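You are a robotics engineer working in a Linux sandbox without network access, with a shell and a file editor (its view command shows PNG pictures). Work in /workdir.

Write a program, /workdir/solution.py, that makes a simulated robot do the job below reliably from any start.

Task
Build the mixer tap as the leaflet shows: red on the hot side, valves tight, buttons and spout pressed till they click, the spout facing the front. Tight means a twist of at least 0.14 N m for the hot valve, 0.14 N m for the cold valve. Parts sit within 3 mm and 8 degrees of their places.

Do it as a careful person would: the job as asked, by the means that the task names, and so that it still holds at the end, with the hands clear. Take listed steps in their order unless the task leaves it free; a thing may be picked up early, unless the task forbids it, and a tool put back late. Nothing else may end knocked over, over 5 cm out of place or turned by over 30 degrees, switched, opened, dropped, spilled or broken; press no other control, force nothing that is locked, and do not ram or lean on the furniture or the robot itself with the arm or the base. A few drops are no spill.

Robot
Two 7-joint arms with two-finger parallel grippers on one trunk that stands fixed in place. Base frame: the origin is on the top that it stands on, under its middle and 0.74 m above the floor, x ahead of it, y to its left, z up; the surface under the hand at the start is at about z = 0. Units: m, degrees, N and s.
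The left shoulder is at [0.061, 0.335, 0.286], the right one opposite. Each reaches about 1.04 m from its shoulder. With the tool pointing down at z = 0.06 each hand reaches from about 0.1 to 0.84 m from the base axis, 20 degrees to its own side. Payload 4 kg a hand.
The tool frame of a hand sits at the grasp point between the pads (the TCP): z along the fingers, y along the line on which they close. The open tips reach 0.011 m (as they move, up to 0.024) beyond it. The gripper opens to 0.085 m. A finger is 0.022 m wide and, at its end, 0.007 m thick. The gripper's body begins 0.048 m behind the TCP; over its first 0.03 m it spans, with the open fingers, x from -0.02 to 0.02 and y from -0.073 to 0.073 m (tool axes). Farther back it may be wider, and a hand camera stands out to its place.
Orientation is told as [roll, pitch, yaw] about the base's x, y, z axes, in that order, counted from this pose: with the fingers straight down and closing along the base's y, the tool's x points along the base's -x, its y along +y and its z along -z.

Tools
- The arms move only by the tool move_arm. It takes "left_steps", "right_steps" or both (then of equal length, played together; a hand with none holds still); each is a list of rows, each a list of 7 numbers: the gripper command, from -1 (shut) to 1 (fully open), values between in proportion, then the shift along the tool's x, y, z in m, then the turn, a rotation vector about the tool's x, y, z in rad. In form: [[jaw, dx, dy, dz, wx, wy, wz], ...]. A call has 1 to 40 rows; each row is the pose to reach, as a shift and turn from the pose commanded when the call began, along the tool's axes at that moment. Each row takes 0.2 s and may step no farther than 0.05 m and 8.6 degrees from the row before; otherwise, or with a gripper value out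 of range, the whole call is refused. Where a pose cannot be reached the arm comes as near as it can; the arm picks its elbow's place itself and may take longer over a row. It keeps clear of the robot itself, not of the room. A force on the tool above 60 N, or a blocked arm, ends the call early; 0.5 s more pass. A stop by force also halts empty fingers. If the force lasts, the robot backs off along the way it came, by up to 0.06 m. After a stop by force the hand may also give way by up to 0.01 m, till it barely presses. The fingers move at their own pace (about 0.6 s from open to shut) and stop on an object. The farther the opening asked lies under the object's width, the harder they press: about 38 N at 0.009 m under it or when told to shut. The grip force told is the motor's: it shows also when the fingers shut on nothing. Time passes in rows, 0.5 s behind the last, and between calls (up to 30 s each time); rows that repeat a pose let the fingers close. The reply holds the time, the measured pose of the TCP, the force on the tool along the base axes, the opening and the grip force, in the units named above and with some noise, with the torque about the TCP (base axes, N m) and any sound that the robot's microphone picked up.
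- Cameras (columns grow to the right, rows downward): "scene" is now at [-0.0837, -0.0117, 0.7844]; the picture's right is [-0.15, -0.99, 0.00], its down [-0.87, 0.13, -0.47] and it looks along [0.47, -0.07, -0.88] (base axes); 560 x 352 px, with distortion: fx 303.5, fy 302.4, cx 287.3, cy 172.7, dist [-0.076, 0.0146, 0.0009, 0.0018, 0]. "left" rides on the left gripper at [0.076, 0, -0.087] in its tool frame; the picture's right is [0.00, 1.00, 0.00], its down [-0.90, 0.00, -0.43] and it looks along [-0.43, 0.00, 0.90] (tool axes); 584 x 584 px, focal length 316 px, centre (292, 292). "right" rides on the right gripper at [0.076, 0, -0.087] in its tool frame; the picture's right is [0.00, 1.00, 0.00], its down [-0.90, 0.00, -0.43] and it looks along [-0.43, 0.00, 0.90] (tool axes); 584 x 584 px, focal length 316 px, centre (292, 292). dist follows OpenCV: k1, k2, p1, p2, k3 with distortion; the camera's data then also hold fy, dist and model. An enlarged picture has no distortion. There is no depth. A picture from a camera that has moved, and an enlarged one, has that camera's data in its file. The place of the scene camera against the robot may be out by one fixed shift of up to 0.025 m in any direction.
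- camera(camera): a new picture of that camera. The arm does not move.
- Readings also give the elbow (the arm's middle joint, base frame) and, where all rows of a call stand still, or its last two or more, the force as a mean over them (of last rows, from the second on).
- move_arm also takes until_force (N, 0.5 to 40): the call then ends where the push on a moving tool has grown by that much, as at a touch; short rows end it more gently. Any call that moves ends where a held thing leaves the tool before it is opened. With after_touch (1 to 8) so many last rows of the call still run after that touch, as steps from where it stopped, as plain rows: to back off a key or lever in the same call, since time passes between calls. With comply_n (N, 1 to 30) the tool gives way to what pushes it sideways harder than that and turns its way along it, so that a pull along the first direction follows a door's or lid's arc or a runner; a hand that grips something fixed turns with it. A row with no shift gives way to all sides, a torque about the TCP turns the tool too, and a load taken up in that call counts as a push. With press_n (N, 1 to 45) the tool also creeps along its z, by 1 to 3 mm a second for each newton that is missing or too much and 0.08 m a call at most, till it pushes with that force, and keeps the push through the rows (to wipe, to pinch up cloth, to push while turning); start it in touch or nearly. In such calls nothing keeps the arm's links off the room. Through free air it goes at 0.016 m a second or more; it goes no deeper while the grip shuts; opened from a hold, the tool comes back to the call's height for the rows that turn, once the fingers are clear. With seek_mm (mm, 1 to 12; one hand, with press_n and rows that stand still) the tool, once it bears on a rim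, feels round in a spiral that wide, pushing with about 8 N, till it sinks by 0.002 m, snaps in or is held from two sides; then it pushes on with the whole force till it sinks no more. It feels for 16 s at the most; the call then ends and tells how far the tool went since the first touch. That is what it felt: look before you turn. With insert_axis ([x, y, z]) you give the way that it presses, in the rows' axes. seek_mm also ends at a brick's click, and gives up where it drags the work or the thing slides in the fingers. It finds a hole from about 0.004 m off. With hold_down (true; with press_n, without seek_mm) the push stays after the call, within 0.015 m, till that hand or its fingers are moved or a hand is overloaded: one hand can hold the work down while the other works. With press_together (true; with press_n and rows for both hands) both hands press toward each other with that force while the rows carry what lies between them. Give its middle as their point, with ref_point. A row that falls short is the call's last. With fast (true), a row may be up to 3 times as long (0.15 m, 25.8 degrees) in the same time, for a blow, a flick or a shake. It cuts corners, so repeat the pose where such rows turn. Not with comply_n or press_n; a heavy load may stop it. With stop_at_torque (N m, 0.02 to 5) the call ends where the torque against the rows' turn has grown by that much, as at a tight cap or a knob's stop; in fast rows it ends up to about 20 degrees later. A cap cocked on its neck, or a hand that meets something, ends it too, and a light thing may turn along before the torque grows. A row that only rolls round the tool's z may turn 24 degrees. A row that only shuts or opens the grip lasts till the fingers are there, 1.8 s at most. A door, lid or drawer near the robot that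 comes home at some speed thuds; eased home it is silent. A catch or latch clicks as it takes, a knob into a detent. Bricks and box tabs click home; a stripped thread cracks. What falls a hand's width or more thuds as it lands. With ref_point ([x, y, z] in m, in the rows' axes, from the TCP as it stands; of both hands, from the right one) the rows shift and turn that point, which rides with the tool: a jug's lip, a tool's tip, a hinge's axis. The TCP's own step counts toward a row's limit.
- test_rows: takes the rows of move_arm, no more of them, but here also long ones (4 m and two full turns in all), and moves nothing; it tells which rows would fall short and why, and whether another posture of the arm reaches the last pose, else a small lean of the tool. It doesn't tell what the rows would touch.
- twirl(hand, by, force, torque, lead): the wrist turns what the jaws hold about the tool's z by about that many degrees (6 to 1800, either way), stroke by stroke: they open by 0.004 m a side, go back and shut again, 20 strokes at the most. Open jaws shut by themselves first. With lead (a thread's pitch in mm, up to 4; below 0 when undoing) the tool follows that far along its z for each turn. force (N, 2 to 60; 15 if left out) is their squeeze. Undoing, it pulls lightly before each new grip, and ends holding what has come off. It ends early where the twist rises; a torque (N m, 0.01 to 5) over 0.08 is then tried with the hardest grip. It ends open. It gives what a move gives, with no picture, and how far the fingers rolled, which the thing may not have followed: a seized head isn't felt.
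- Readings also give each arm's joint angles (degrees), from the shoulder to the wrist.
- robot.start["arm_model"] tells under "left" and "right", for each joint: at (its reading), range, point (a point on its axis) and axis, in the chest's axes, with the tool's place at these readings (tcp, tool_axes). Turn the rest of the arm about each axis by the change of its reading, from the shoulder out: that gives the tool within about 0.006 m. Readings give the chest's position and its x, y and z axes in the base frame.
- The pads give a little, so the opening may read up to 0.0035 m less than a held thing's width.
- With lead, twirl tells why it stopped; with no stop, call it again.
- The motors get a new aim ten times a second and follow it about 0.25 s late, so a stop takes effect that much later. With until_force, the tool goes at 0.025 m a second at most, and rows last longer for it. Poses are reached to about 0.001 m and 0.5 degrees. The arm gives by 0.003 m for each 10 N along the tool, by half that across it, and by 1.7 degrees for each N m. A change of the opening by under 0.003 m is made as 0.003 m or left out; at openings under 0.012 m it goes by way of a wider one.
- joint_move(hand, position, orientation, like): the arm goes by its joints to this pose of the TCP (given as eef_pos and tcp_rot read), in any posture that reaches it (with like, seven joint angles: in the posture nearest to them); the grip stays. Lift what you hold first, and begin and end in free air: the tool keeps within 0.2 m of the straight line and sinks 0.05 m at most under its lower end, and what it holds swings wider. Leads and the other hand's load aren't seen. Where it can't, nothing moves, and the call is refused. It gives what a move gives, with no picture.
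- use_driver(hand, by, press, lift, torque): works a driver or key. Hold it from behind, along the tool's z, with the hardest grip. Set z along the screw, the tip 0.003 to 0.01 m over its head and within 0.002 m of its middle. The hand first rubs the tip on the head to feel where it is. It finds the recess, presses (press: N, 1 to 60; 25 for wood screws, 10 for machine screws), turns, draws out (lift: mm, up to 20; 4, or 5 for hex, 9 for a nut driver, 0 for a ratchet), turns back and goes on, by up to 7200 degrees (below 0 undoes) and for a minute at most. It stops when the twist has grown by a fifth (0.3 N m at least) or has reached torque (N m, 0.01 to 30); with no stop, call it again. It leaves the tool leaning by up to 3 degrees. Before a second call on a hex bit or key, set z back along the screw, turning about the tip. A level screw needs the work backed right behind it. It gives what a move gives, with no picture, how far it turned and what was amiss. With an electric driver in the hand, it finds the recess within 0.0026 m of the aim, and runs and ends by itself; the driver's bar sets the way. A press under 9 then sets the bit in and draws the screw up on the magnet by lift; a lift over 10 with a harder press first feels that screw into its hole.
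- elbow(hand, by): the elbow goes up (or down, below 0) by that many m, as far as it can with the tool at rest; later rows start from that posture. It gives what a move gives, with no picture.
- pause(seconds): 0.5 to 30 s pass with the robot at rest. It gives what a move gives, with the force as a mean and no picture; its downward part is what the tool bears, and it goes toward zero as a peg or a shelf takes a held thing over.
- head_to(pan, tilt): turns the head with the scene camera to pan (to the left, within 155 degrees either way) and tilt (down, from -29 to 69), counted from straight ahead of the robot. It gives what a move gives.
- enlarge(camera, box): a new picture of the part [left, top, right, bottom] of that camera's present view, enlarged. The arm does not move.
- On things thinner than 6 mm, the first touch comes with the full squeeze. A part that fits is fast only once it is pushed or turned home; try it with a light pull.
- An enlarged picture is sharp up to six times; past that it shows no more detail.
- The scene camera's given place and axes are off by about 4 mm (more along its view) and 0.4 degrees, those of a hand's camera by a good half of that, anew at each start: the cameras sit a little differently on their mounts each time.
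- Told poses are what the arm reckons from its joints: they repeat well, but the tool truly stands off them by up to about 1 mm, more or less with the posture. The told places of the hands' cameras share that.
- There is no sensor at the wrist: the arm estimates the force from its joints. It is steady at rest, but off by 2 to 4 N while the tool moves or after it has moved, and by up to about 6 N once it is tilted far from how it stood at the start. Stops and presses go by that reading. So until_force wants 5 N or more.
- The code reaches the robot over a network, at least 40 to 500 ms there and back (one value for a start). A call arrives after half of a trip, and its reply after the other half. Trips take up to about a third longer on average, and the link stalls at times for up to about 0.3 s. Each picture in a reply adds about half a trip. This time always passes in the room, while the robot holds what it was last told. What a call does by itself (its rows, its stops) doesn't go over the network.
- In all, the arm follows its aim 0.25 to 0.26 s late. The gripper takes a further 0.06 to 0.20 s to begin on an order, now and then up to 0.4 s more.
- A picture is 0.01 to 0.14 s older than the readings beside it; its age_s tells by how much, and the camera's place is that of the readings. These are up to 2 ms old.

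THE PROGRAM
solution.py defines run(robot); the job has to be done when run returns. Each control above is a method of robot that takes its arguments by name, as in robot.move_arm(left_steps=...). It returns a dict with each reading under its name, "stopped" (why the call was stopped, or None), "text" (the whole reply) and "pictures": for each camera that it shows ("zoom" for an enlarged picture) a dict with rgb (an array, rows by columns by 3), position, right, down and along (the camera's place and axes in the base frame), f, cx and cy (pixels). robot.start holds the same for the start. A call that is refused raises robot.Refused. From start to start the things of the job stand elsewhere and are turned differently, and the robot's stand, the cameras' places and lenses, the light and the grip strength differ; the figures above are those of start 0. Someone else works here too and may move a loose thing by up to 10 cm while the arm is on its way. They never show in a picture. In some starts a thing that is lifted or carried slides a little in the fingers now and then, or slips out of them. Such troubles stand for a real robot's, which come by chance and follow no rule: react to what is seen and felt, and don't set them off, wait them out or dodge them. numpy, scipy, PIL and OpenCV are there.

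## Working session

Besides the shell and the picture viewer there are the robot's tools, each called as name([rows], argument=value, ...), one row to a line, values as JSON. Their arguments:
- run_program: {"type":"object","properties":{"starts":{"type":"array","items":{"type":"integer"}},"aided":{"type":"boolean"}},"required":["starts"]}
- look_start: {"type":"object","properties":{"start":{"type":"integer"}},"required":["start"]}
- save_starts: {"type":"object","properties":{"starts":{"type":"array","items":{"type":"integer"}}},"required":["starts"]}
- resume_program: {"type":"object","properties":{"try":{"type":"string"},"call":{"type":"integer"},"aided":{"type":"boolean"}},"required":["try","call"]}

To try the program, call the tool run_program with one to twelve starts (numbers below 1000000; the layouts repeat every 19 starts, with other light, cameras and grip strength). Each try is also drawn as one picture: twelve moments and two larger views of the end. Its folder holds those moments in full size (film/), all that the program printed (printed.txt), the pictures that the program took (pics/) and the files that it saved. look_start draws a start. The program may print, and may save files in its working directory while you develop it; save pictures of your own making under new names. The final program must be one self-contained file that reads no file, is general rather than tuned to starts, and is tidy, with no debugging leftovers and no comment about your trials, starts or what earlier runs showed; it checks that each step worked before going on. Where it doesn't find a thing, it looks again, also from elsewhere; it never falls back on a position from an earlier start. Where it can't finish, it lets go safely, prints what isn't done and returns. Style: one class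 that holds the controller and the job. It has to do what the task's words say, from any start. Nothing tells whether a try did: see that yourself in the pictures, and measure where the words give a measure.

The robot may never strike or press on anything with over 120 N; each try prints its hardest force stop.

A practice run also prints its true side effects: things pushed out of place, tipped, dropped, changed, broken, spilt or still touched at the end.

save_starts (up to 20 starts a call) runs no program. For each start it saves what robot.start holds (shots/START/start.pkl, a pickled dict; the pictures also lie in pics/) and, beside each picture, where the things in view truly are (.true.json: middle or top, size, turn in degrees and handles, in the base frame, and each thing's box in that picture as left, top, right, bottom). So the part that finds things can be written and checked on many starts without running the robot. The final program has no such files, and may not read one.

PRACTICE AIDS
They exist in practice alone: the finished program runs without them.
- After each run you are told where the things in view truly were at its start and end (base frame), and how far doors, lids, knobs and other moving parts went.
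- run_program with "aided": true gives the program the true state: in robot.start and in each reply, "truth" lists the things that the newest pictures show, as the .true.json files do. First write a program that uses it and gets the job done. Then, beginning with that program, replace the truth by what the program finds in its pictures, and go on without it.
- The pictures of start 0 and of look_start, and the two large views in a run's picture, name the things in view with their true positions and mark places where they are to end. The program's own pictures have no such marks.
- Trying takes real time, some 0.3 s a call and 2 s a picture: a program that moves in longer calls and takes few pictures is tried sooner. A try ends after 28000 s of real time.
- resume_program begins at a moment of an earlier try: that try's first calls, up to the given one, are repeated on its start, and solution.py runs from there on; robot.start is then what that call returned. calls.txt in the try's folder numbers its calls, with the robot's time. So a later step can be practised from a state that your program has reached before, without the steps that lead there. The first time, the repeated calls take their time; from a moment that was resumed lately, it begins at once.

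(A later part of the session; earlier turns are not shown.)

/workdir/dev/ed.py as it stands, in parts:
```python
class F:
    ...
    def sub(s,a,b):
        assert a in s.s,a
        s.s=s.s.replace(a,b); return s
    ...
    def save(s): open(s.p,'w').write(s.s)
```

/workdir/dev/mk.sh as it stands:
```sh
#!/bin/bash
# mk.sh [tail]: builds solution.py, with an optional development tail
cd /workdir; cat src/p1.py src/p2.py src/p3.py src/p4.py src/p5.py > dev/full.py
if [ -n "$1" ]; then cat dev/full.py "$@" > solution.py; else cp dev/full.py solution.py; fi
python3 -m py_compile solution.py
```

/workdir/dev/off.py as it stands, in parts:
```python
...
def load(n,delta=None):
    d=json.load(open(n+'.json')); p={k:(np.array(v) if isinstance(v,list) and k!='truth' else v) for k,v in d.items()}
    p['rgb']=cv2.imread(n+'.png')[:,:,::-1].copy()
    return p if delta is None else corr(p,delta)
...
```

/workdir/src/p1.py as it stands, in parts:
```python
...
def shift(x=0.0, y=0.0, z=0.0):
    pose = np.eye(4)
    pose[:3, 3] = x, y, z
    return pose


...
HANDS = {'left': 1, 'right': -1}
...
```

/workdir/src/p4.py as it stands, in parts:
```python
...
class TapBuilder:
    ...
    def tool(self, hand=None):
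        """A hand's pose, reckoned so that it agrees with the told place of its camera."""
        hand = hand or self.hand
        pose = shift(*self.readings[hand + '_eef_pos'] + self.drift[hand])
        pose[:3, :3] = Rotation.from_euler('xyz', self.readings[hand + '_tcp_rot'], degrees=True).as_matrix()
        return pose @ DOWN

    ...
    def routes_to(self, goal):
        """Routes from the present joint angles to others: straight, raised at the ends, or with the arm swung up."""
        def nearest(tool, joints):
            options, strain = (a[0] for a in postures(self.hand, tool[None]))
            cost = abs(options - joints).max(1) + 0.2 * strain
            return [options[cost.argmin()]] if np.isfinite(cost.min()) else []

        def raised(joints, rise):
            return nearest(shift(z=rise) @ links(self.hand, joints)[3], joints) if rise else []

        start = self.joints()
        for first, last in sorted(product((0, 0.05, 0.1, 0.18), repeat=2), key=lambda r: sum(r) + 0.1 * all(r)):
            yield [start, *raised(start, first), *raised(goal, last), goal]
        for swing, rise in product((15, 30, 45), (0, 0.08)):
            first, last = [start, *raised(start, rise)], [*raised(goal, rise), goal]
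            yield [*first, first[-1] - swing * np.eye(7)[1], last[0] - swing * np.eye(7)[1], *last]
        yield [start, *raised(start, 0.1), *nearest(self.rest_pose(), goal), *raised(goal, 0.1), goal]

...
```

```bash
cd /workdir; cat src/p5.py | tail -n +331
```

```text
    def carry_to(self, goals):
        """Brings the held part over one of some goals, and gives that goal in the base frame."""
        held = self.held
        for _ in range(3):
            for held.gap in GAPS:
                ends, hovers, joints, strain = self.ways_to_put(self.hand, held.part, goals, held.in_hand,
                                                                self.opening(), held.gap, -0.004)
                if len(ends):
                    break
            else:
                raise RuntimeError('it cannot be set down as it is held')
            best = self.travel(hovers, joints, strain)
            if self.check_hold() < 0.003:
                break
        return ends[best]

    def move_over(self, goal):
        """Brings the held part straight over a goal, at its present height."""
        self.slide(shift(z=self.gap_over(goal)) @ goal @ inv(self.held.in_hand), 0.02, rest=1)

    def lower(self, goal, *heights):
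        """Lowers the held part by stages to these heights over a goal. Tells whether it touched."""
        return self.creep_up(goal @ inv(self.held.in_hand), (0, 0, 1), heights)

    def gap_over(self, goal):
        return (self.tool() @ self.held.in_hand - goal)[2, 3]

    def let_go(self):
        held, self.held = self.held, None
        held.part.pose = self.tool() @ held.in_hand
        self.set_jaws(min(self.opening() + held.gap, FULLY_OPEN))
        self.back_off()

    def back_off(self):
        distance, self.stand_off = self.stand_off, 0
        self.slide(self.tool() @ shift(z=-distance), 0.015, rest=1)

    def set_down(self, goals):
        goal = self.carry_to(goals)
        self.move_over(goal)
        self.lower(goal, 0.015, -0.004)
        self.let_go()

    def put_back(self):
        """Lets the held part go where it was taken."""
        self.reach(shift(z=0.1) @ self.held.taken_at[None])
        self.creep_up(self.held.taken_at, (0, 0, 1), (0.015, 0.001))
        self.let_go()

    def resting_places(self, part, tilt):
        """Goals for laying a part down at this tilt, on a free spot at either side."""
        kind = part.kind
        grid = np.mgrid[0.01:0.18:0.02, -0.48:0.49:0.02, 0.03:0.04].reshape(3, -1).T
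        spots = moved(self.bench, grid)
        level = np.ptp(self.floor(spots[:, None] + (kind.size + 0.01) * CIRCLE), axis=1) == 0
        room = np.min([self.clearance(self.hand, spots[:, None] + [0, 0, 0.12], 0, part),
                       cylinder_gaps(spots, self.things(part)), self.leaflet[0, 3] - grid[:, 0]], 0)
        merit = level * np.minimum(room, kind.size + 0.08) - 0.05 * abs(grid[:, 1])
        spots = [grid[np.argmax(merit - (side * grid[:, 1] < 0.1))] for side in (1, -1)]
        goals = np.array([shift(*spot) @ turn('z', heading) @ turn('y', tilt) @ turn('z', spin) @ shift(*-kind.shape.middle)
                          for spot, heading, spin in product(spots, range(0, 360, 45), kind.spins[0] + np.array([0, 180]))])
        hulls = moved(self.bench @ goals, kind.shape.hull)
        goals[:, 2, 3] += (self.floor(hulls) - hulls[..., 2]).max(1)
        return goals

    # ---- putting a part home

    def downward(self):
        return (-self.tool()[2, :3]).tolist()

    def insert(self, step):
        """Lowers the held part onto its place. Where it stands on a rim, it is lifted and tried a little aside."""
        kind, part = step.kind, self.held.part
        goal = self.carry_to(step.goals)
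        goal = self.check_place(step) @ goal
        if self.tint_by_elimination(part) != step.tint:
            self.put_back()
            raise RuntimeError('its colour does not show it to be the right one')
        entry, aside = kind.entry - kind.home, unit(self.tool()[:3, 1] * [1, 1, 0])
        ahead = np.cross(aside, [0, 0, 1])
        self.move_over(goal)
        for hop, way in enumerate((0 * ahead, ahead, -ahead, aside, -aside, 2 * ahead, -2 * ahead)):
            aim, leeway = shift(*1.3 * kind.play * way) @ goal, kind.slack + 0.0005 + 0.0002 * hop
            if hop and self.feel(shift(z=0.005 + max(entry - self.gap_over(goal), 0)) @ self.tool(), 15):
                break
            if not self.lower(aim, entry + 0.012):
                self.check_hold()
                if not self.held.in_sight:
                    raise RuntimeError('it is not to be seen well in the fingers')
                self.lower(aim, entry + 0.006, entry + 0.0015, -kind.overshoot)
            if self.gap_over(goal) > leeway:
                self.feel(shift(z=-min(kind.overshoot, 0.004) - self.gap_over(goal)) @ self.tool(), TOUCH + 2)
            if self.clicked or self.gap_over(goal) < leeway:
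                step.part, step.fast, part.step = part, not kind.fastening, step
                return
        raise RuntimeError('it does not go onto its place')

    def tint_by_elimination(self, part):
        others = [other.tint for other in self.parts if other.kind is part.kind and other is not part]
        return part.tint or {'red': 'blue', 'blue': 'red'}.get(others[0] if others else None)

    def press(self):
        """Presses the held part till it clicks, or else shows by a light pull that it is fast."""
        for force in (20, 28, 36):
            if not self.clicked:
                self.play(np.zeros((10, 6)), press_n=force, insert_axis=self.downward())
        if not self.clicked:
            self.slide(shift(z=0.0005) @ self.tool(), rest=2)
            if not self.feel(shift(z=0.006) @ self.tool()):
                self.unseat(self.held.part)
                raise RuntimeError('it does not click in')

    def tighten(self):
        """Screws the held valve down, till it has withstood two nips in a row."""
        held, self.held = self.held, None
        part, nips = held.part, 0
        part.pose, width = self.tool() @ held.in_hand, part.kind.grips[0].width
        for _ in range(7):
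            self.jaws[self.hand] = width + 0.012
            if nips or self.call('twirl', hand=self.hand, by=1500, force=15, torque=0.2, lead=THREAD_PITCH)['stopped']:
                nips = nips + 1 if self.nip(width, 0 if nips else 60) else 0
            if nips == 2:
                part.pose = shift(z=-part.kind.travel) @ part.pose
                self.back_off()
                return
        raise RuntimeError('it does not come tight')

    def nip(self, width, back):
        """Turns the open hand back, then the valve onward with the hardest grip. Tells whether it withstood that."""
        roll = np.radians(np.eye(6)[5])
        self.play(np.outer([0, -1 / 3, -2 / 3, -1, -1], back * roll))
        gripped = self.close_on(width)
        stopped = self.play(np.outer(np.arange(1.5, 61, 1.5), roll), stop_at_torque=TIGHT)
        self.set_jaws(width + 0.012)
        return gripped and 'torque' in (stopped or '')

    def askew(self, step):
        """By what angle a step's part was last seen to be turned from square."""
        return wrapped(heading_of(inv(self.bench) @ step.part.pose), step.kind.period) * step.kind.aligned

    def straighten(self, step):
        """Swivels a part on its place till it stands square with the body."""
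        for _ in range(5):
            self.inspect(step)
            if abs(self.askew(step)) < 4:
                return
            self.take(step.part, step.goals, step.kind.seated_grips)
            axis, angle = inv(self.tool()) @ self.bench @ step.axis, -self.askew(step)
            angles = np.linspace(0, angle, int(abs(angle) / 5) + 2)[1:]
            self.play([as_step(axis @ turn('z', a) @ inv(axis)) for a in [*angles, angle]], stop_at_torque=1)
            self.let_go()
        raise RuntimeError('it does not stay turned the right way')

    def sits(self, step):
        """Whether a step's part was last seen on its place."""
        kind, offset = step.kind, inv(self.bench @ step.place) @ step.part.pose
        aside = norm(middle_of(kind, turn('z', -heading_of(offset)) @ offset)[:2] - kind.shape.middle[:2])
        leeway = 1 if step.fast else 1.5
        return (aside < leeway * max(0.0025, 0.05 * kind.size) and tilt_of(offset) < leeway * 4.5
                and -kind.slack < offset[2, 3] + kind.travel < kind.slack + kind.travel * (not step.fast)
                and step.part.tint in (step.tint, None))

    def inspect(self, step, afresh=False):
        """Sees that a part sits on its place, in doubt from more sides."""
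        part = step.part
        if afresh:
            self.work_with(self.hand_near(part.pose[:3, 3]))
            part.views = {}
        for look in range(3):
            if look or afresh:
                self.aim_at(middle_of(step.kind, part.pose), step.kind.size + 0.012, part.views.get(self.hand, ()))
            self.locate(part)
            if self.sits(step):
                return
        self.unseat(part)
        raise RuntimeError('it does not sit on its place')

    def presume_seated(self, part, step):
        """Takes a part to have fallen onto its place, till a look shows otherwise."""
        step.part, step.fast, part.step, part.pose = part, not step.kind.fastening, step, self.bench @ step.place

    def fetch(self, step):
        """Takes up the part for a step. One that lies awkwardly is first laid down in a better way."""
        while not self.held:
            part = self.part_for(step)
            try:
                goals = self.take(part, step.goals, step.kind.grips, step.tint)
            except RuntimeError:
                part.failures += 1
                if part.failures > 1:
                    self.forget(part)
                raise
            self.lift()
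            if goals is not step.goals:
                self.set_down(goals)
                step.turnovers += 1
                if step.turnovers % 3 == 0:
                    raise RuntimeError('it does not come to lie so that it can be fitted')

    def holds_squarely(self):
        """Whether the hand is on the valve's axis, with the pads on its flats."""
        tool = inv(self.held.in_hand)
        return tilt_of(tool) > 177 and norm(tool[:2, 3]) < 0.0015 and tool[2, 3] < 0.05

    def fasten(self, step):
        threaded = step.kind.fastening == 'thread'
        if self.held and (step.kind.aligned or threaded and not self.holds_squarely()):
            self.let_go()
        if not self.held:
            self.straighten(step)
            self.take(step.part, step.goals, step.kind.seated_grips)
            if abs(self.askew(step)) > 5:
                raise RuntimeError('it does not stand square yet')
        self.tighten() if threaded else self.press()
        step.fast = True
        if step.kind.name == 'button':
            step.below.captive = CAPPED_HANDLE

    def install(self, step):
        """Does what is left to do of one step."""
        slipped, self.slipped = self.slipped, None
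        if slipped and slipped.kind is step.kind and norm((slipped.pose - self.bench @ step.place)[:2, 3]) < 0.02:
            self.presume_seated(slipped, step)
        if not step.part:
            self.fetch(step)
            self.insert(step)
        elif not self.held:
            self.inspect(step, afresh=True)
        if not step.fast:
            self.fasten(step)
        if self.held:
            self.let_go()
        self.straighten(step)

    # ---- the whole job

    def recover(self):
        """After a setback, brings the working hand clear. A part that keeps failing is put back."""
        if self.held and self.held.part.step:
            self.let_go()
        elif self.held:
            self.held.setbacks += 1
            if self.feel(shift(z=max(HOVER - (self.tool() @ self.held.in_hand)[2, 3], 0.001)) @ self.tool(), 15):
                self.let_go()
            elif self.held.setbacks > 1:
                self.put_back()
        elif self.stand_off:
            self.set_jaws(max(self.jaws[self.hand], min(self.opening() + GAPS[-1], FULLY_OPEN)))
            self.back_off()

    def attempt(self, title, action, *arguments):
        """Tries an action once. Tells whether it succeeded."""
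        try:
            action(*arguments)
            return True
        except (RuntimeError, self.robot.Refused) as setback:
            print(f'{title}: {setback}')
            with suppress(RuntimeError, self.robot.Refused):
                self.recover()
            return False

    def persist(self, title, action, *arguments):
        return any(self.attempt(title, action, *arguments) for _ in range(4))

    def work_through(self, steps):
        """Takes up the first step that is not done, till all are or one keeps failing. Tells whether all are."""
        while not all(step.done for step in steps):
            step = next(step for step in steps if not step.done)
            step.tries += 1
            if step.tries > TRIES:
                return False
            step.done = self.attempt(step.title, self.install, step)
        return True

    def clear_hands(self):
        if self.held:
            self.put_back()
        self.park(*HANDS)

    def build(self):
        if not self.persist('finding the bench', self.get_bearings):
            print('Not done: nothing is fitted, as the bench was not found.')
            return
        steps = make_steps(self.hot_side)
        if self.work_through(steps):
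            for step in steps:
                step.done = step.kind.name != 'handle'
            self.work_through(steps)
        self.persist('clearing the hands', self.clear_hands)
        undone = [step.title for step in steps if not step.done]
        print(f'Not done: {", ".join(undone)}.' if undone else 'The tap is built.')


def run(robot):
    TapBuilder(robot).build()
```

```bash
cd /workdir; cat src/p3.py; cat dev/t1.py
```

```text
# ------------------------------------------------------------------------ the tap and its bench
# The bench frame lies on the table under the middle of the tap body, with the front toward -x.
# A part's frame lies in the middle of its foot, with z up along its axis.

HERE = np.eye(4)
SEAT_SPAN = 0.076
BOARD_MIDDLE, BOARD_SIZE = 0.06, (0.26, 0.68)
SIDE_WALL, BACK_WALL, FRONT_EDGE = 0.595, 0.43, -0.365
SURE_WIDTH = 0.49  # room to either side of the robot that is taken to be free till the bench is found
LEAFLET_SLOPE, LEAFLET_WIDTH, LEAFLET_TOP = np.radians(58), 0.42, 0.27
# Blocks that stand on the table, as middle x and y, half sizes and top: board, body, its plate, the spout's
# cradle, and the rests of washers and valves.
BLOCKS = np.array([(60, 0, 130, 340, 12), (0, 0, 45, 125, 38), (0, 0, 28, 104, 48),
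                   (90.5, 94, 17, 4, 20), (90.5, 23, 17, 4, 20), (135, -34, 4, 17, 20),
                   (-25, 185, 10.5, 10.5, 21), (-25, -185, 10.5, 10.5, 21), (50, 185, 8, 8, 14.5), (50, -185, 8, 8, 14.5)]) / 1000


def upright(x, y, *steps):
    """Cylinders on one upright axis, each given as radius, foot and top in mm."""
    return [(x, y, foot, x, y, top, radius) for radius, foot, top in steps]


BOSS_POSTS = np.array(upright(0, 0, (16, 0, 78)) + [
    post for y in (-76, 76) for post in upright(0, y, (18.3, 0, 66), (11, 0, 68.8))]) / 1000
RESTS = np.array([(x, y, 0) for x in (-25, 50) for y in (-185, 185)]) / 1000
POSTS = np.r_[BOSS_POSTS, np.array([
    post for side in (-1, 1) for post in upright(-25, 185 * side, (15, 0, 21), (11, 0, 25))
    + upright(50, 185 * side, (12.5, 0, 28.5)) + upright(60, 275 * side, (4, 0, 24))]) / 1000]

SEAT = [(8.5, 46, 0), (19, 46, 0), (19, 64.5), (17.5, 66), (11, 66, 0.7), (11, 68.3, 0.7), (10.5, 68.8, 0.7),
        (9, 68.8), (8.5, 68.3)]
SOCKET = [(8.5, 46, 0), (16, 46, 0), (16, 76.8), (14.8, 78), (9.7, 78), (8.5, 76.8)]
WASHER = [(12, 0.1, 0.3), (16.5, 0.1, 0.3), (17, 0.6), (17, 3.4), (16.5, 3.9, 0.5), (12, 3.9, 0.5), (11.5, 3.4),
          (11.5, 0.6)]
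STEM = [(0, 34.7), (4, 34.7, 0.5), (4, 61.5, 0.5), (3, 63.2, 0.5), (0, 63.2)]
VALVE = [(0, 0), (6, 0, 0.5), (7, 1, 0.5), (7, 14.5, 0), (14.5, 14.5, 0), (14.9, 15.7), (14, 18, 0, 0), (14, 31.8, 1.5),
         (13.2, 34.7)] + STEM[1:]
COVER = [(20, 0), (24.6, 0, 0.5), (24.6, 3.7), (22.7, 5.5), (22.8, 35.2, 0), (22, 38.4, 0), (19.6, 41.9), (18.4, 42.6),
         (12.8, 47), (5.5, 47), (5.5, 44.3, 0.5), (20, 36, 0)]
HUB = [(5.7, 0), (9.8, 0), (11, 1.2), (11, 16.8), (9.8, 18), (5.7, 18), (4.5, 16.8), (4.5, 1.2)]
SPOKE = [(0, 10), (4.2, 10, 0), (3.7, 19, 0), (5, 22, 0), (5.8, 24.5, 0), (4.6, 26.5, 0), (3.1, 28.2, 0.5), (0, 28.2)]
BUTTON = [(4.2, 0), (9.9, 0, 0.5), (10.5, 0.5), (10.5, 5.8), (9.7, 6.1, 0.7, 0), (9.7, 8, 0, 0), (10.5, 8.6),
          (10.5, 8.9), (8.2, 12), (0, 12), (0, 6), (4.2, 6, 0)]
RING = [(17, 0), (24, 0), (24, 7.7), (19.6, 14), (16.8, 14)]
RISER = [(0, 0), (6.6, 0), (7.6, 1), (7.6, 5), (7.6, 7), (7.6, 12), (7.6, 13.8), (7.6, 22, 0.5), (12.2, 22, 0.5),
         (13.2, 23), (13.2, 28.6), (12.2, 29.6), (9.4, 29.6, 0.5), (9.4, 134, 0), (0, 134)]
STANDING_RISER = [(0, 29.6), (9.4, 29.6, 0), (9.4, 134, 0), (0, 134)]
OUTLET = [(0, 0), (10.5, 0), (11.5, 1), (11.5, 19), (0, 19)]
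BEND = [(0, -7.7), (9.4, -7.7, 0), (9.4, 7.7, 0), (0, 7.7)]

BOSSES = [(SOCKET, HERE), (SEAT, shift(y=SEAT_SPAN)), (SEAT, shift(y=-SEAT_SPAN))]
SPOKES = [(SPOKE, shift(z=0.0115) @ turn('z', a) @ turn('y', 90)) for a in (0, 90, 180, 270)]
ARC = [(BEND, shift(-0.0438, 0, 0.134) @ turn('y', -a) @ shift(0.0433)) for a in range(9, 180, 18)]
SPOUT = [(RISER, HERE), (OUTLET, shift(-0.0876, 0, 0.11))] + ARC

STANDING_SPOUT = make_shape([(STANDING_RISER, HERE)] + SPOUT[1:], discount=0.25)
CAPPED_HANDLE = make_shape([(HUB, HERE), (BUTTON, shift(z=0.019))] + SPOKES)
BODY = make_shape(BOSSES)
BENCH = make_shape(BOSSES, [[(x + dx * a, y + dy * b, top) for a, b in ((-1, -1), (1, -1), (1, 1), (-1, 1))]
                            for x, y, dx, dy, top in 1000 * BLOCKS[:2]], gap=0.003)
DOTS = {side: np.array([(-35.6 + x, 91.5 * side + y, 38) for x, y in product((-2, 0, 2), repeat=2)]) / 1000
        for side in (-1, 1)}

LEANS = (0, 10, 20, 32, 45, 55, 65, 80, 90, 115, 125, 135, 160, 180)


def grips(width, height, depths, leans=LEANS, spins=(0,), shifts=(0,), about=HERE, cost=0):
    """Ways to hold a part, each with the tool's pose in the part's frame.

    The jaws close across the part's axis (or that of the pose about), at the given height and spin. The
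    fingers lean from that axis, reach past it by one of the depths, and may be shifted sideways (all in mm).
    """
    return [Record(width=width / 1000, lean=lean,
                   cost=cost + 1.5 * min(abs(lean), 90) + 25 * depths.index(depth) + 3 * abs(aside),
                   tool=(about @ turn('z', spin) @ shift(z=height / 1000) @ turn('y', lean) @ DOWN
                         @ shift(aside / 1000, 0, depth / 1000 - tip_reach(width / 1000))))
            for spin, lean, depth, aside in product(spins, sorted({*leans, *(-a for a in leans)}), depths, shifts)
            if lean or not aside]


def make_kind(name, pieces, solids, holds, onto, home, entry, tilts, lays, spins=(0,), tint=None, **traits):
    """A kind of part.

    onto lists the profiles that show at its place, each with its height. home and entry are the
    heights of its foot when it is put there, and where it first meets the tap. It may be found resting
    at the tilts and spins given, and be laid down at the tilts in lays. tint lists radius and height of
    rings just over its red or blue.
    """
    shape = make_shape(pieces)
    size = norm(shape.hull - shape.middle, axis=1).max()
    cell = float(np.clip(size / 30, 0.0006, 0.002))
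    rests = [turn('z', heading) @ turn('y', tilt) @ turn('z', spin) for tilt, spin in product(tilts, spins)
             for heading in np.linspace(0, 360, int(0.9 * np.sin(np.radians(tilt)) * size / cell + 1), False)]
    rings = tint and np.concatenate([radius * CIRCLE + [0, 0, z] for radius, z in tint]) / 1000
    traits = {'period': 15,           # a spin by this much makes no difference to it
              'aligned': False,       # whether it has to end square with the body
              'headings': range(0, 360, traits.get('period', 15)),  # at which it may be put on
              'fastening': None,
              'travel': 0,            # how far its fastening draws it in
              'overshoot': 0.004,     # how far under its home the hand aims in putting it on
              'slack': 0.002,         # by how much its height on its place may seem to differ
              'play': 0.002,          # how far off the middle it still finds its way on
              'stand_off': 0.05,      # how far behind a grasp the open hand is clear of it
              'seated_grips': holds,  # for turning and fastening it on its place
              'rough_grips': [],      # good enough only for laying it down elsewhere
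              'colours': ('red', 'blue') if tint else (None, None), **traits}
    return Record(name=name, shape=shape, size=size, cell=cell, solids=np.array(solids) / 1000, grips=holds,
                  place=make_shape([(profile, shift(z=z / 1000)) for profile, z in onto]), home=home / 1000,
                  entry=entry / 1000, rests=np.array(rests), lays=lays, spins=spins, tint=rings, **traits)


ASIDE = (0, -6, 6)
KINDS = [
    make_kind('washer', [(WASHER, HERE)], upright(0, 0, (17, 0, 4)),
              grips(34, 2, (2.2, 1.5, 0.8), LEANS[:4], shifts=ASIDE), [(SEAT, 0)], 66, 68.8,
              (0, 20, 40, 60), (0, 45), tint=[(14.5, 4.7)], colours=('red', 'red'), slack=0.0015, play=0.001),
    make_kind('valve', [(VALVE, HERE)], upright(0, 0, (8, 0, 15), (15.5, 14.5, 35), (4, 35, 63)),
              grips(27.5, 26, (6, 3), LEANS[:9]), [(SEAT, 0), (WASHER, 66)], 61, 70,
              (0, 72, 90, 108), (90,), tint=[(7, 35.5), (11.5, 35.5), (14.3, 33.5)], period=60, fastening='thread',
              travel=0.0045, overshoot=0.0085, seated_grips=grips(27.5, 26, (6, 3), (0,)),
              rough_grips=grips(27.5, 26, (6, 3), (108, 125)) + grips(14, 4, (4,), (72, 90, 108), cost=20)
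              + grips(8, 52, (3,), (72, 90, 108), cost=40)
              + grips(63, 0, (3,), (0, 20), (90,), about=shift(z=0.0316) @ turn('y', 90), cost=160)),
    make_kind('cover', [(COVER, HERE)], upright(0, 0, (23.5, 0, 41), (17, 41, 47)),
              grips(47, 28, (10, 5)), [(SEAT, 0), (VALVE, 56.5)], 48, 78,
              (0, 15, 30, 45, 90, 180), (0, 90)),
    make_kind('handle', [(HUB, HERE)] + SPOKES,
              upright(0, 0, (11, 0, 18)) + [(-28.5, 0, 11.5, 28.5, 0, 11.5, 5.5), (0, -28.5, 11.5, 0, 28.5, 11.5, 5.5)],
              grips(36, 11.5, (8.5, 5), (0, 10), [45]) + grips(38, 11.5, (8.5, 7), (20,), [45])
              + grips(41.5, 11.5, (9.5,), (32,), [45], cost=30) + grips(57, 11.5, (7, 4), shifts=ASIDE, cost=30),
              [(COVER, 48), (STEM, 56.5)], 95, 119.5,
              (0, 15, 30, 45, 150, 180), (0, 35, 50, 65, 75), range(0, 90, 15), period=90, aligned=True,
              rough_grips=grips(36, 11.5, (5,), (180,), [45]) + grips(57, 11.5, (3,), (115, 125), shifts=(-8, 8))
              + [grip for roll in (0, -15, 15, -30, 30, 180) for grip in grips(
                  11.6, 0, (5, 3), (0, 20), (0, 180), about=shift(0.027, 0, 0.0115) @ turn('x', roll), cost=abs(roll))]),
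    make_kind('button', [(BUTTON, HERE)], upright(0, 0, (10.5, 0, 12)),
              grips(21, 6, (4.2, 2.5), shifts=ASIDE), [(HUB, 95), (STEM, 56.5)], 114, 119.5,
              (0, 25, 90, 180), (0, 35, 50, 90), tint=[(5, 12.7), (9.3, 11.6), (10.7, 9.7)], fastening='snap',
              slack=0.0025, play=0.0015),
    make_kind('ring', [(RING, HERE)], upright(0, 0, (24, 0, 14)),
              grips(48, 6, (4, 2.5), shifts=ASIDE), [(SOCKET, 0)], 48, 78,
              (0, 15, 30, 45, 160, 180), (0, 35, 50, 65), play=0.0015),
    make_kind('spout', SPOUT,
              upright(0, 0, (8, 0, 22), (13.5, 22, 30), (10, 30, 134)) + upright(-88, 0, (11.5, 110, 134))
              + [(*1000 * moved(pose, np.array([[0, 0, -0.008], [0, 0, 0.008]])).ravel(), 10) for _, pose in ARC],
              grips(19.5, 102, (13, 10, 7, 4), (40, 50, 65, 80, 90), (-90, 90)), [(SOCKET, 0), (RING, 48)], 58, 78,
              (90,), (90,), (-90, 90), period=360, aligned=True, headings=range(-75, 76, 15), fastening='snap',
              travel=0.0015, overshoot=-0.001, slack=0.004, stand_off=0.08,
              seated_grips=grips(19.5, 140, (12,), (0,), (0, 180)))]


def leaflet_in(view, bench):
    """The frame in the middle of the leaflet's foot, in that of the bench: where paper begins and wood ends."""
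    across = np.arange(-0.25, 0.251, 0.005)
    frames = np.array([shift(x, y) @ turn('z', yaw) for x, y, yaw in
                       product(np.arange(0.2, 0.26, 0.003), np.arange(-0.15, 0.151, 0.006), range(-5, 6))])
    strips = np.array([[(x, y, z) for y in across] for x, z in ((-0.005, 0), (0.004, 0.006), (0.025, 0.035))])
    before, on, above = np.split(~is_wood(sample(view.rgb, project(view, moved(bench @ frames, strips.reshape(-1, 3))))), 3, 1)
    within = abs(across) < LEAFLET_WIDTH / 2
    return frames[np.argmax(1.0 * (on & ~before) @ within + above @ (2.0 * within - 1))]


def sides_of(kind):
    return (0,) if kind.name in ('ring', 'spout') else (1, -1)


def make_steps(hot_side):
    """The leaflet's steps in order. The sides of a pair take turns at coming first, which saves a change of hands."""
    steps, below = [], {}
    for number, kind in enumerate(KINDS):
        for side in sides_of(kind)[::(-1) ** number]:
            axis = shift(y=side * SEAT_SPAN)
            steps.append(Record(kind=kind, title={hot_side: 'hot ', -hot_side: 'cold ', 0: ''}[side] + kind.name,
                                tint=kind.colours[side != hot_side], axis=axis, below=below.get(side),
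                                place=axis @ shift(z=kind.home),
                                goals=axis @ shift(z=kind.home) @ turn('z', kind.headings),
                                captive=STANDING_SPOUT if kind.name == 'spout' else None,
                                part=None, fast=False, done=False, tries=0, turnovers=0))
            below[side] = steps[-1]
    return steps


def make_part(kind, pose, tint=None, evidence=0):
    """A loose part. Once on its place it has a step; views holds each hand's latest pictures of it."""
    return Record(kind=kind, pose=pose, tint=tint, evidence=evidence, step=None, views={}, failures=0)


def middle_of(kind, pose):
    return moved(pose, kind.shape.middle)[..., 0, :]


def solids_of(part):
    return moved_cylinders(part.pose, part.kind.solids)


def followed(kind, before, after):
    """The least motion that takes a part from one pose to another, given its symmetry."""
    period = kind.period if kind.aligned else 1e-3
    spin = heading_of(inv(before) @ after)
    return after @ turn('z', wrapped(spin, period) - spin) @ inv(before)


def slid_poses(kind, pose, pads):
    """Poses into which a held part may have slid, or swung about the line on which the pads close."""
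    step = min(np.degrees(0.005 / kind.size), 9)
    swings = pads @ turn('y', np.arange(-36, 36.1, step)) @ inv(pads) @ pose
    spins = turn('z', np.arange(-60, 61, 12) if kind.period == 360 else [0])
    drops = [shift(*drop * way) for drop, way in product(np.arange(-0.004, 0.03, 2 * kind.cell + 0.003),
                                                         (pads[:3, 2], DOWN[:3, 2]))]
    return (np.array(drops)[:, None, None] @ swings[:, None] @ spins).reshape(-1, 4, 4)


def tint_of(kind, pose, view):
    if kind.tint is None:
        return None
    eye = moved(inv(pose), view.camera[:3, 3])[0]
    hue = hue_at(view, moved(pose, kind.tint[~self_hidden(kind.shape, kind.tint, eye)]))
    return hue if hue in kind.colours else None


def favour(poses):
    """A head start for the poses in which parts rest most often: upright, or else lying or upside down."""
    tilt = tilt_of(poses)
    return 0.05 * (tilt < 8) + 0.04 * (abs(wrapped(tilt, 90)) < 8)


def varied_best(poses, scores, count):
    """The best few of some scored poses that are not alike."""
    chosen = []
    for i in np.argsort(-scores)[:12 * count]:
        if len(chosen) < count and all(poses[i, :3, 2] @ poses[j, :3, 2] < 0.97
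                                       or norm(poses[i, :3, 3] - poses[j, :3, 3]) > 0.004 for j in chosen):
            chosen.append(i)
    return poses[chosen], scores[chosen]


def best_fit(kind, views, guesses, rise, tip, widths=FINE, floor=None):
    """The pose of a resting part, fitted from the best of some guesses, and its support in the last view.

    rise and tip tell how far off its height and its tilt (rad) may be. A part that nearly stands
    upright is taken to do so, and to stand on the floor if it is near it.
    """
    def fitted(guess, height, tilt):
        new, supports = fit(kind.shape, views, guess, [0.006, 0.006, height, tilt, tilt, 0.2], widths)
        return Record(pose=new, seen=supports[-1], merit=np.mean(supports))

    best = max((fitted(guess, rise, tip) for guess in guesses), key=lambda found: found.merit + favour(found.pose))
    if tilt_of(best.pose) < 10:
        level = shift(*middle_of(kind, best.pose)) @ turn('z', heading_of(best.pose)) @ shift(*-kind.shape.middle)
        sink = floor(moved(level, kind.shape.hull)).max() - level[2, 3] if floor else np.inf
        if abs(sink) < 0.006:
            ray = middle_of(kind, level) - views[-1].camera[:3, 3]
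            level, rise = shift(*sink * ray / ray[2]) @ level, 0.0003
        level = fitted(level, rise, 1e-6)
        if level.merit > best.merit - 0.05:
            best = level
    return best.pose, best.seen


def captive_fit(shape, kind, view, place, heading):
    """The pose and the support of a part that can only turn and rock on its place, probably at this heading."""
    poses = place @ turn('z', [heading, *range(0, kind.period, 5)])
    near = cropped(view, moved(place, shape.middle * [0, 0, 1])[0], 1.3 * kind.size, kind.cell)
    scores = slide_over(shape, near, poses, 0.004, False)[1]
    fits = [fit(shape, [view], guess, [0.0005, 0.0005, 0.0005, 0.02, 0.02, 0.1], (4, *FINE), np.array([0, 0, 0.012]))
            for guess in poses[[0, scores.argmax()]]]
    pose, (seen,) = max(fits, key=lambda result: result[1])
    return pose, seen
exec(open('/workdir/dev/o.py').read())
OY={0:-.01,1:-.01,2:.09,3:.09,4:-.01,5:.04,6:.04,7:.09,8:.09,9:-.06,10:-.01,11:.04,12:-.06,13:.04,14:.04,15:.09,16:-.01,17:.04,18:-.01}
for d in sorted(glob.glob('/workdir/shots/*/start.pkl'),key=lambda d:int(d.split('/')[-2])):
    s=int(d.split('/')[-2])
    class R:
        start=pickle.load(open(d,'rb'))
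        class Refused(Exception): pass
    b=TapBuilder(R); log=[]
    def call(control,hand,position,orientation,like):
        q0=b.joints(hand); P=links(hand,np.linspace(q0,like,20)); w=0.595-abs(P[1][:,1,3]-OY[s%19])
        log.append(f'{hand[0]} sweep {abs(q0-like).max():.0f} wall {w[0]*1000:.0f}/{w.min()*1000:.0f}/{w[-1]*1000:.0f} z {P[3][:,2,3].min():.2f}')
        b.readings={**b.readings,hand+'_joint angles':like,hand+'_eef_pos':position,hand+'_tcp_rot':orientation}; return {'stopped':None}
    b.call=call
    try: b.park(*HANDS)
    except RuntimeError as e: log.append(str(e))
    print(s,log)
```

```bash
cd /workdir/dev; export OPENBLAS_NUM_THREADS=1; cat ed.py; cat > e1.py <<'E'
from ed import F
f=F('../src/p4.py')
f.sub('''"""Routes from the present joint angles to others: straight, raised at the ends, or with the arm swung up."""''',
'''"""Routes from the present joint angles to others: straight, raised at the ends, drawn in, or swung up."""''')
f.sub('''        for swing, rise in product((15, 30, 45), (0, 0.08)):''','''        for inward in (0.08, 0.16):
            yield [start, *nearest(shift(y=-inward * HANDS[self.hand]) @ self.tool(), start), goal]
        for swing, rise in product((15, 30, 45), (0, 0.08)):''')
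f.save()
E
python3 e1.py; ./mk.sh; python3 t1.py
```

```text
class F:
    def __init__(s,p): s.p='/workdir/'+p; s.s=open(s.p).read()
    def sub(s,a,b):
        assert a in s.s,a
        s.s=s.s.replace(a,b); return s
    def cut(s,a,b,new):
        i=s.s.index(a); j=s.s.index(b,i) if b else len(s.s); s.s=s.s[:i]+new+s.s[j:]; return s
    def save(s): open(s.p,'w').write(s.s)
0 ['l sweep 47 wall 318/253/254 z 0.32', 'r sweep 42 wall 72/72/341 z 0.34']
1 ['l sweep 42 wall 293/254/254 z 0.32', 'r sweep 104 wall 499/390/390 z 0.32', 'r sweep 104 wall 390/206/206 z 0.36']
2 ['l sweep 59 wall 333/333/354 z 0.30', 'r sweep 44 wall 186/173/174 z 0.32']
3 ['l sweep 8 wall 237/237/264 z 0.29', 'l sweep 53 wall 264/252/286 z 0.34', 'r sweep 57 wall 99/99/174 z 0.26']
4 ['l sweep 48 wall 339/254/254 z 0.36', 'r sweep 104 wall 494/387/387 z 0.32', 'r sweep 104 wall 387/206/206 z 0.36']
5 ['l sweep 50 wall 300/300/304 z 0.29', 'r sweep 55 wall 81/80/166 z 0.34', 'r sweep 19 wall 166/156/156 z 0.36']
6 ['l sweep 52 wall 301/301/304 z 0.31', 'r sweep 31 wall 121/121/169 z 0.26', 'r sweep 67 wall 169/126/156 z 0.36']
7 ['l sweep 9 wall 236/236/265 z 0.35', 'l sweep 57 wall 265/257/286 z 0.36', 'r sweep 47 wall 161/161/174 z 0.26']
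8 ['l sweep 55 wall 351/351/354 z 0.31', 'r sweep 56 wall 105/105/174 z 0.27']
9 ['l sweep 45 wall 322/203/204 z 0.30', 'r sweep 12 wall 381/355/355 z 0.33', 'r sweep 59 wall 355/314/314 z 0.37', 'r sweep 59 wall 314/284/284 z 0.37', 'r sweep 59 wall 284/268/268 z 0.39', 'r sweep 59 wall 268/265/266 z 0.42', 'r sweep 19 wall 266/256/256 z 0.36']
10 ['l sweep 43 wall 291/254/254 z 0.36', 'r sweep 108 wall 529/383/383 z 0.35', 'r sweep 108 wall 383/206/206 z 0.36']
11 ['l sweep 49 wall 263/263/304 z 0.27', 'r sweep 50 wall 194/194/224 z 0.33']
12 ['l sweep 38 wall 294/204/204 z 0.36', 'r sweep 47 wall 79/79/391 z 0.31']
13 ['l sweep 45 wall 311/302/304 z 0.31', 'r sweep 47 wall 208/208/224 z 0.30']
14 ['l sweep 53 wall 303/302/304 z 0.33', 'r sweep 18 wall 124/124/161 z 0.31', 'r sweep 66 wall 161/124/156 z 0.36']
15 ['l sweep 55 wall 344/344/354 z 0.32', 'r sweep 51 wall 147/147/174 z 0.35']
16 ['l sweep 43 wall 289/254/254 z 0.36', 'r sweep 50 wall 110/110/341 z 0.36']
17 ['l sweep 41 wall 342/304/304 z 0.33', 'r sweep 19 wall 122/122/158 z 0.33', 'r sweep 68 wall 158/125/156 z 0.36']
18 ['l sweep 45 wall 342/254/254 z 0.36', 'r sweep 47 wall 92/92/341 z 0.35']
38 ['l sweep 44 wall 278/253/254 z 0.27', 'r sweep 51 wall 99/99/341 z 0.34']
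50 ['l sweep 47 wall 355/203/204 z 0.28', 'r sweep 57 wall 358/320/320 z 0.34', 'r sweep 57 wall 320/287/287 z 0.33', 'r sweep 57 wall 287/264/264 z 0.33', 'r sweep 57 wall 264/256/256 z 0.34']
54 ['l sweep 45 wall 326/254/254 z 0.36', 'r sweep 54 wall 82/82/206 z 0.29']
56 ['l sweep 48 wall 315/253/254 z 0.30', 'r sweep 45 wall 85/85/341 z 0.34']
69 ['l sweep 58 wall 380/203/204 z 0.29', 'r sweep 58 wall 365/321/321 z 0.35', 'r sweep 58 wall 321/285/285 z 0.35', 'r sweep 58 wall 285/264/264 z 0.35', 'r sweep 58 wall 264/260/261 z 0.38', 'r sweep 9 wall 261/256/256 z 0.36']
73 ['l sweep 42 wall 302/254/254 z 0.36', 'r sweep 59 wall 335/307/307 z 0.28', 'r sweep 59 wall 307/286/286 z 0.29', 'r sweep 59 wall 286/275/275 z 0.31', 'r sweep 59 wall 275/273/274 z 0.34']
75 ['l sweep 46 wall 363/254/254 z 0.36', 'r sweep 61 wall 118/118/206 z 0.34']
88 ['l sweep 49 wall 355/204/204 z 0.36', 'there is no free way for the arm']
92 ['l sweep 44 wall 339/254/254 z 0.36', 'r sweep 64 wall 357/357/366 z 0.28', 'r sweep 64 wall 366/365/365 z 0.32', 'r sweep 64 wall 365/355/355 z 0.36', 'r sweep 64 wall 355/337/337 z 0.39', 'r sweep 9 wall 337/337/341 z 0.36']
94 ['l sweep 42 wall 290/253/254 z 0.27', 'r sweep 64 wall 375/375/384 z 0.28', 'r sweep 64 wall 384/380/380 z 0.31', 'r sweep 64 wall 380/365/365 z 0.34', 'r sweep 64 wall 365/341/341 z 0.35']
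107 ['l sweep 41 wall 309/204/204 z 0.36', 'r sweep 10 wall 299/280/280 z 0.27', 'r sweep 57 wall 280/243/243 z 0.32', 'r sweep 57 wall 243/230/230 z 0.34', 'r sweep 57 wall 230/230/239 z 0.39', 'r sweep 57 wall 239/239/266 z 0.43', 'r sweep 19 wall 266/256/256 z 0.36']
111 ['l sweep 43 wall 292/254/254 z 0.34', 'r sweep 104 wall 499/391/391 z 0.30', 'r sweep 104 wall 391/206/206 z 0.35']Traceback (most recent call last):
  File "/workdir/dev/e1.py", line 2, in <module>
    f=F('../src/p4.py')
  File "/workdir/dev/ed.py", line 2, in __init__
    def __init__(s,p): s.p='/workdir/'+p; s.s=open(s.p).read()
                                              ~~~~^^^^^
FileNotFoundError: [Errno 2] No such file or directory: '/workdir/../src/p4.py'
```

```bash
cd /workdir/dev; export OPENBLAS_NUM_THREADS=1; sed -i "s#'../src/p4.py'#'src/p4.py'#" e1.py; python3 e1.py; ./mk.sh; python3 t1.py | sed "s/'l sweep[^']*', //g"; cat > t2.py <<'E'
exec(open('/workdir/dev/o.py').read())
for d in sorted(glob.glob('/workdir/shots/*/start.pkl'),key=lambda d:int(d.split('/')[-2])):
    s=pickle.load(open(d,'rb'))
    print(d.split('/')[-2], np.round(s['right_eef_pos'],2), np.round(s['right_tcp_rot']), np.round(s['right_joint angles']), np.round(s['right_elbow'],2))
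E
python3 t2.py
```

```text
0 ['r sweep 42 wall 72/72/341 z 0.34']
1 ['r sweep 104 wall 499/390/390 z 0.32', 'r sweep 104 wall 390/206/206 z 0.36']
2 ['r sweep 44 wall 186/173/174 z 0.32']
3 ['r sweep 57 wall 99/99/174 z 0.26']
4 ['r sweep 104 wall 494/387/387 z 0.32', 'r sweep 104 wall 387/206/206 z 0.36']
5 ['r sweep 55 wall 81/80/166 z 0.34', 'r sweep 19 wall 166/156/156 z 0.36']
6 ['r sweep 31 wall 121/121/169 z 0.26', 'r sweep 67 wall 169/126/156 z 0.36']
7 ['r sweep 47 wall 161/161/174 z 0.26']
8 ['r sweep 56 wall 105/105/174 z 0.27']
9 ['r sweep 12 wall 381/355/355 z 0.33', 'r sweep 59 wall 355/314/314 z 0.37', 'r sweep 59 wall 314/284/284 z 0.37', 'r sweep 59 wall 284/268/268 z 0.39', 'r sweep 59 wall 268/265/266 z 0.42', 'r sweep 19 wall 266/256/256 z 0.36']
10 ['r sweep 108 wall 529/383/383 z 0.35', 'r sweep 108 wall 383/206/206 z 0.36']
11 ['r sweep 50 wall 194/194/224 z 0.33']
12 ['r sweep 47 wall 79/79/391 z 0.31']
13 ['r sweep 47 wall 208/208/224 z 0.30']
14 ['r sweep 18 wall 124/124/161 z 0.31', 'r sweep 66 wall 161/124/156 z 0.36']
15 ['r sweep 51 wall 147/147/174 z 0.35']
16 ['r sweep 50 wall 110/110/341 z 0.36']
17 ['r sweep 19 wall 122/122/158 z 0.33', 'r sweep 68 wall 158/125/156 z 0.36']
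18 ['r sweep 47 wall 92/92/341 z 0.35']
38 ['r sweep 51 wall 99/99/341 z 0.34']
50 ['r sweep 57 wall 358/320/320 z 0.34', 'r sweep 57 wall 320/287/287 z 0.33', 'r sweep 57 wall 287/264/264 z 0.33', 'r sweep 57 wall 264/256/256 z 0.34']
54 ['r sweep 54 wall 82/82/206 z 0.29']
56 ['r sweep 45 wall 85/85/341 z 0.34']
69 ['r sweep 58 wall 365/321/321 z 0.35', 'r sweep 58 wall 321/285/285 z 0.35', 'r sweep 58 wall 285/264/264 z 0.35', 'r sweep 58 wall 264/260/261 z 0.38', 'r sweep 9 wall 261/256/256 z 0.36']
73 ['r sweep 15 wall 335/335/387 z 0.28', 'r sweep 58 wall 387/287/287 z 0.25', 'r sweep 58 wall 287/216/216 z 0.25', 'r sweep 58 wall 216/190/190 z 0.28', 'r sweep 58 wall 190/190/206 z 0.32']
75 ['r sweep 61 wall 118/118/206 z 0.34']
88 ['r sweep 16 wall 400/400/459 z 0.35', 'r sweep 59 wall 459/381/381 z 0.30', 'r sweep 59 wall 381/304/304 z 0.29', 'r sweep 59 wall 304/259/259 z 0.29', 'r sweep 59 wall 259/252/256 z 0.32']
92 ['r sweep 15 wall 357/357/415 z 0.27', 'r sweep 59 wall 415/313/313 z 0.24', 'r sweep 59 wall 313/232/232 z 0.24', 'r sweep 59 wall 232/196/196 z 0.27', 'r sweep 59 wall 196/194/206 z 0.32']
94 ['r sweep 11 wall 375/375/412 z 0.28', 'r sweep 63 wall 412/354/354 z 0.28', 'r sweep 63 wall 354/309/309 z 0.28', 'r sweep 63 wall 309/282/282 z 0.30', 'r sweep 63 wall 282/274/274 z 0.33']
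107 ['r sweep 10 wall 299/280/280 z 0.27', 'r sweep 57 wall 280/243/243 z 0.32', 'r sweep 57 wall 243/230/230 z 0.34', 'r sweep 57 wall 230/230/239 z 0.39', 'r sweep 57 wall 239/239/266 z 0.43', 'r sweep 19 wall 266/256/256 z 0.36']
111 ['r sweep 104 wall 499/391/391 z 0.30', 'r sweep 104 wall 391/206/206 z 0.35']
0 [ 0.36 -0.29  0.35] [0. 0. 0.] [113. -32.  67. 101.  29.  92. 132.] [ 0.15 -0.52  0.65]
1 [ 0.42 -0.35  0.31] [ 0. -0.  0.] [-128.  -42.  -74.   97.  -41.   96. -126.] [ 0.23 -0.1   0.59]
2 [ 0.44 -0.12  0.32] [0. 0. 0.] [  4.  22. -37.  81.  13.  81. 139.] [ 0.22 -0.33  0.68]
3 [ 0.5  -0.21  0.27] [0. 0. 0.] [-20.  32. -57.  85.  27.  77. 141.] [ 0.26 -0.41  0.64]
4 [ 0.41 -0.36  0.31] [ 0. -0. -0.] [-128.  -42.  -73.   97.  -40.   96. -124.] [ 0.23 -0.1   0.6 ]
5 [ 0.47 -0.27  0.35] [ 0. -0.  0.] [-38.  34. -82.  80.  34.  94. 140.] [ 0.23 -0.48  0.64]
6 [ 0.49 -0.24  0.26] [ 0. -0. -0.] [-27.  34. -64.  89.  31.  77. 140.] [ 0.26 -0.44  0.64]
7 [ 0.43 -0.17  0.27] [-0. -0.  0.] [ -6.  20. -40.  95.  14.  70. 142.] [ 0.2  -0.35  0.68]
8 [ 0.5  -0.21  0.28] [ 0.  0. -0.] [-18.  32. -56.  83.  26.  79. 142.] [ 0.26 -0.41  0.65]
9 [ 0.44 -0.46  0.32] [-0.  0.  0.] [  25.   18.   60.   90.  -16.   81. -144.] [ 0.19 -0.28  0.68]
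10 [ 0.35 -0.29  0.34] [0. 0. 0.] [-108.  -39.  -62.  101.  -35.   98. -133.] [ 0.14 -0.07  0.61]
11 [ 0.42 -0.19  0.33] [ 0.  0. -0.] [-15.  16. -48.  89.  12.  80. 146.] [ 0.17 -0.37  0.69]
12 [ 0.39 -0.38  0.32] [0. 0. 0.] [107. -38.  74. 102.  36.  90. 143.] [ 0.14 -0.57  0.62]
13 [ 0.43 -0.16  0.31] [0. 0. 0.] [ -7.  19. -44.  89.  14.  77. 142.] [ 0.19 -0.35  0.68]
14 [ 0.49 -0.24  0.32] [0. 0. 0.] [-27.  32. -67.  81.  29.  86. 141.] [ 0.25 -0.44  0.65]
15 [ 0.42 -0.18  0.36] [ 0. -0.  0.] [-14.  16. -48.  84.  12.  85. 146.] [ 0.17 -0.36  0.69]
16 [ 0.38 -0.26  0.37] [ 0. -0.  0.] [122. -28.  76.  94.  27.  92. 134.] [ 0.17 -0.48  0.66]
17 [ 0.48 -0.25  0.34] [0. 0. 0.] [-29.  30. -67.  80.  27.  88. 144.] [ 0.23 -0.44  0.65]
18 [ 0.37 -0.27  0.36] [0. 0. 0.] [118. -30.  72.  98.  28.  92. 133.] [ 0.16 -0.5   0.66]
38 [ 0.38 -0.26  0.35] [ 0. -0.  0.] [123. -30.  76.  98.  29.  90. 131.] [ 0.18 -0.5   0.65]
50 [ 0.41 -0.48  0.37] [0. 0. 0.] [  23.   12.   57.   86.  -10.   87. -145.] [ 0.15 -0.3   0.7 ]
54 [ 0.45 -0.31  0.3 ] [-0. -0.  0.] [-48.  38. -89.  93.  39.  87. 136.] [ 0.22 -0.53  0.62]
56 [ 0.37 -0.28  0.35] [ 0.  0. -0.] [116. -30.  72. 100.  29.  90. 132.] [ 0.16 -0.51  0.65]
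69 [ 0.43 -0.46  0.36] [0. 0. 0.] [  24.   14.   57.   86.  -11.   86. -147.] [ 0.16 -0.3   0.69]
73 [ 0.5  -0.46  0.28] [0. 0. 0.] [  18.   28.   54.   86.  -23.   78. -142.] [ 0.25 -0.28  0.66]
75 [ 0.45 -0.3   0.34] [0. 0. 0.] [-46.  32. -83.  85.  31.  91. 144.] [ 0.2  -0.49  0.65]
88 [ 0.42 -0.41  0.35] [ 0. -0.  0.] [  45.   14.   75.   92.  -14.   85. -149.] [ 0.15 -0.26  0.69]
92 [ 0.48 -0.4   0.27] [-0.  0. -0.] [  30.   23.   57.   93.  -20.   74. -150.] [ 0.21 -0.25  0.67]
94 [ 0.5  -0.4   0.28] [ 0. -0.  0.] [  30.   28.   61.   89.  -25.   78. -147.] [ 0.24 -0.24  0.65]
107 [ 0.52 -0.56  0.26] [-0.  0.  0.] [  -7.   32.   36.   75.  -19.   78. -138.] [ 0.29 -0.36  0.64]
111 [ 0.42 -0.35  0.29] [ 0. -0.  0.] [-128.  -43.  -76.  100.  -41.   92. -125.] [ 0.23 -0.1   0.59]
```

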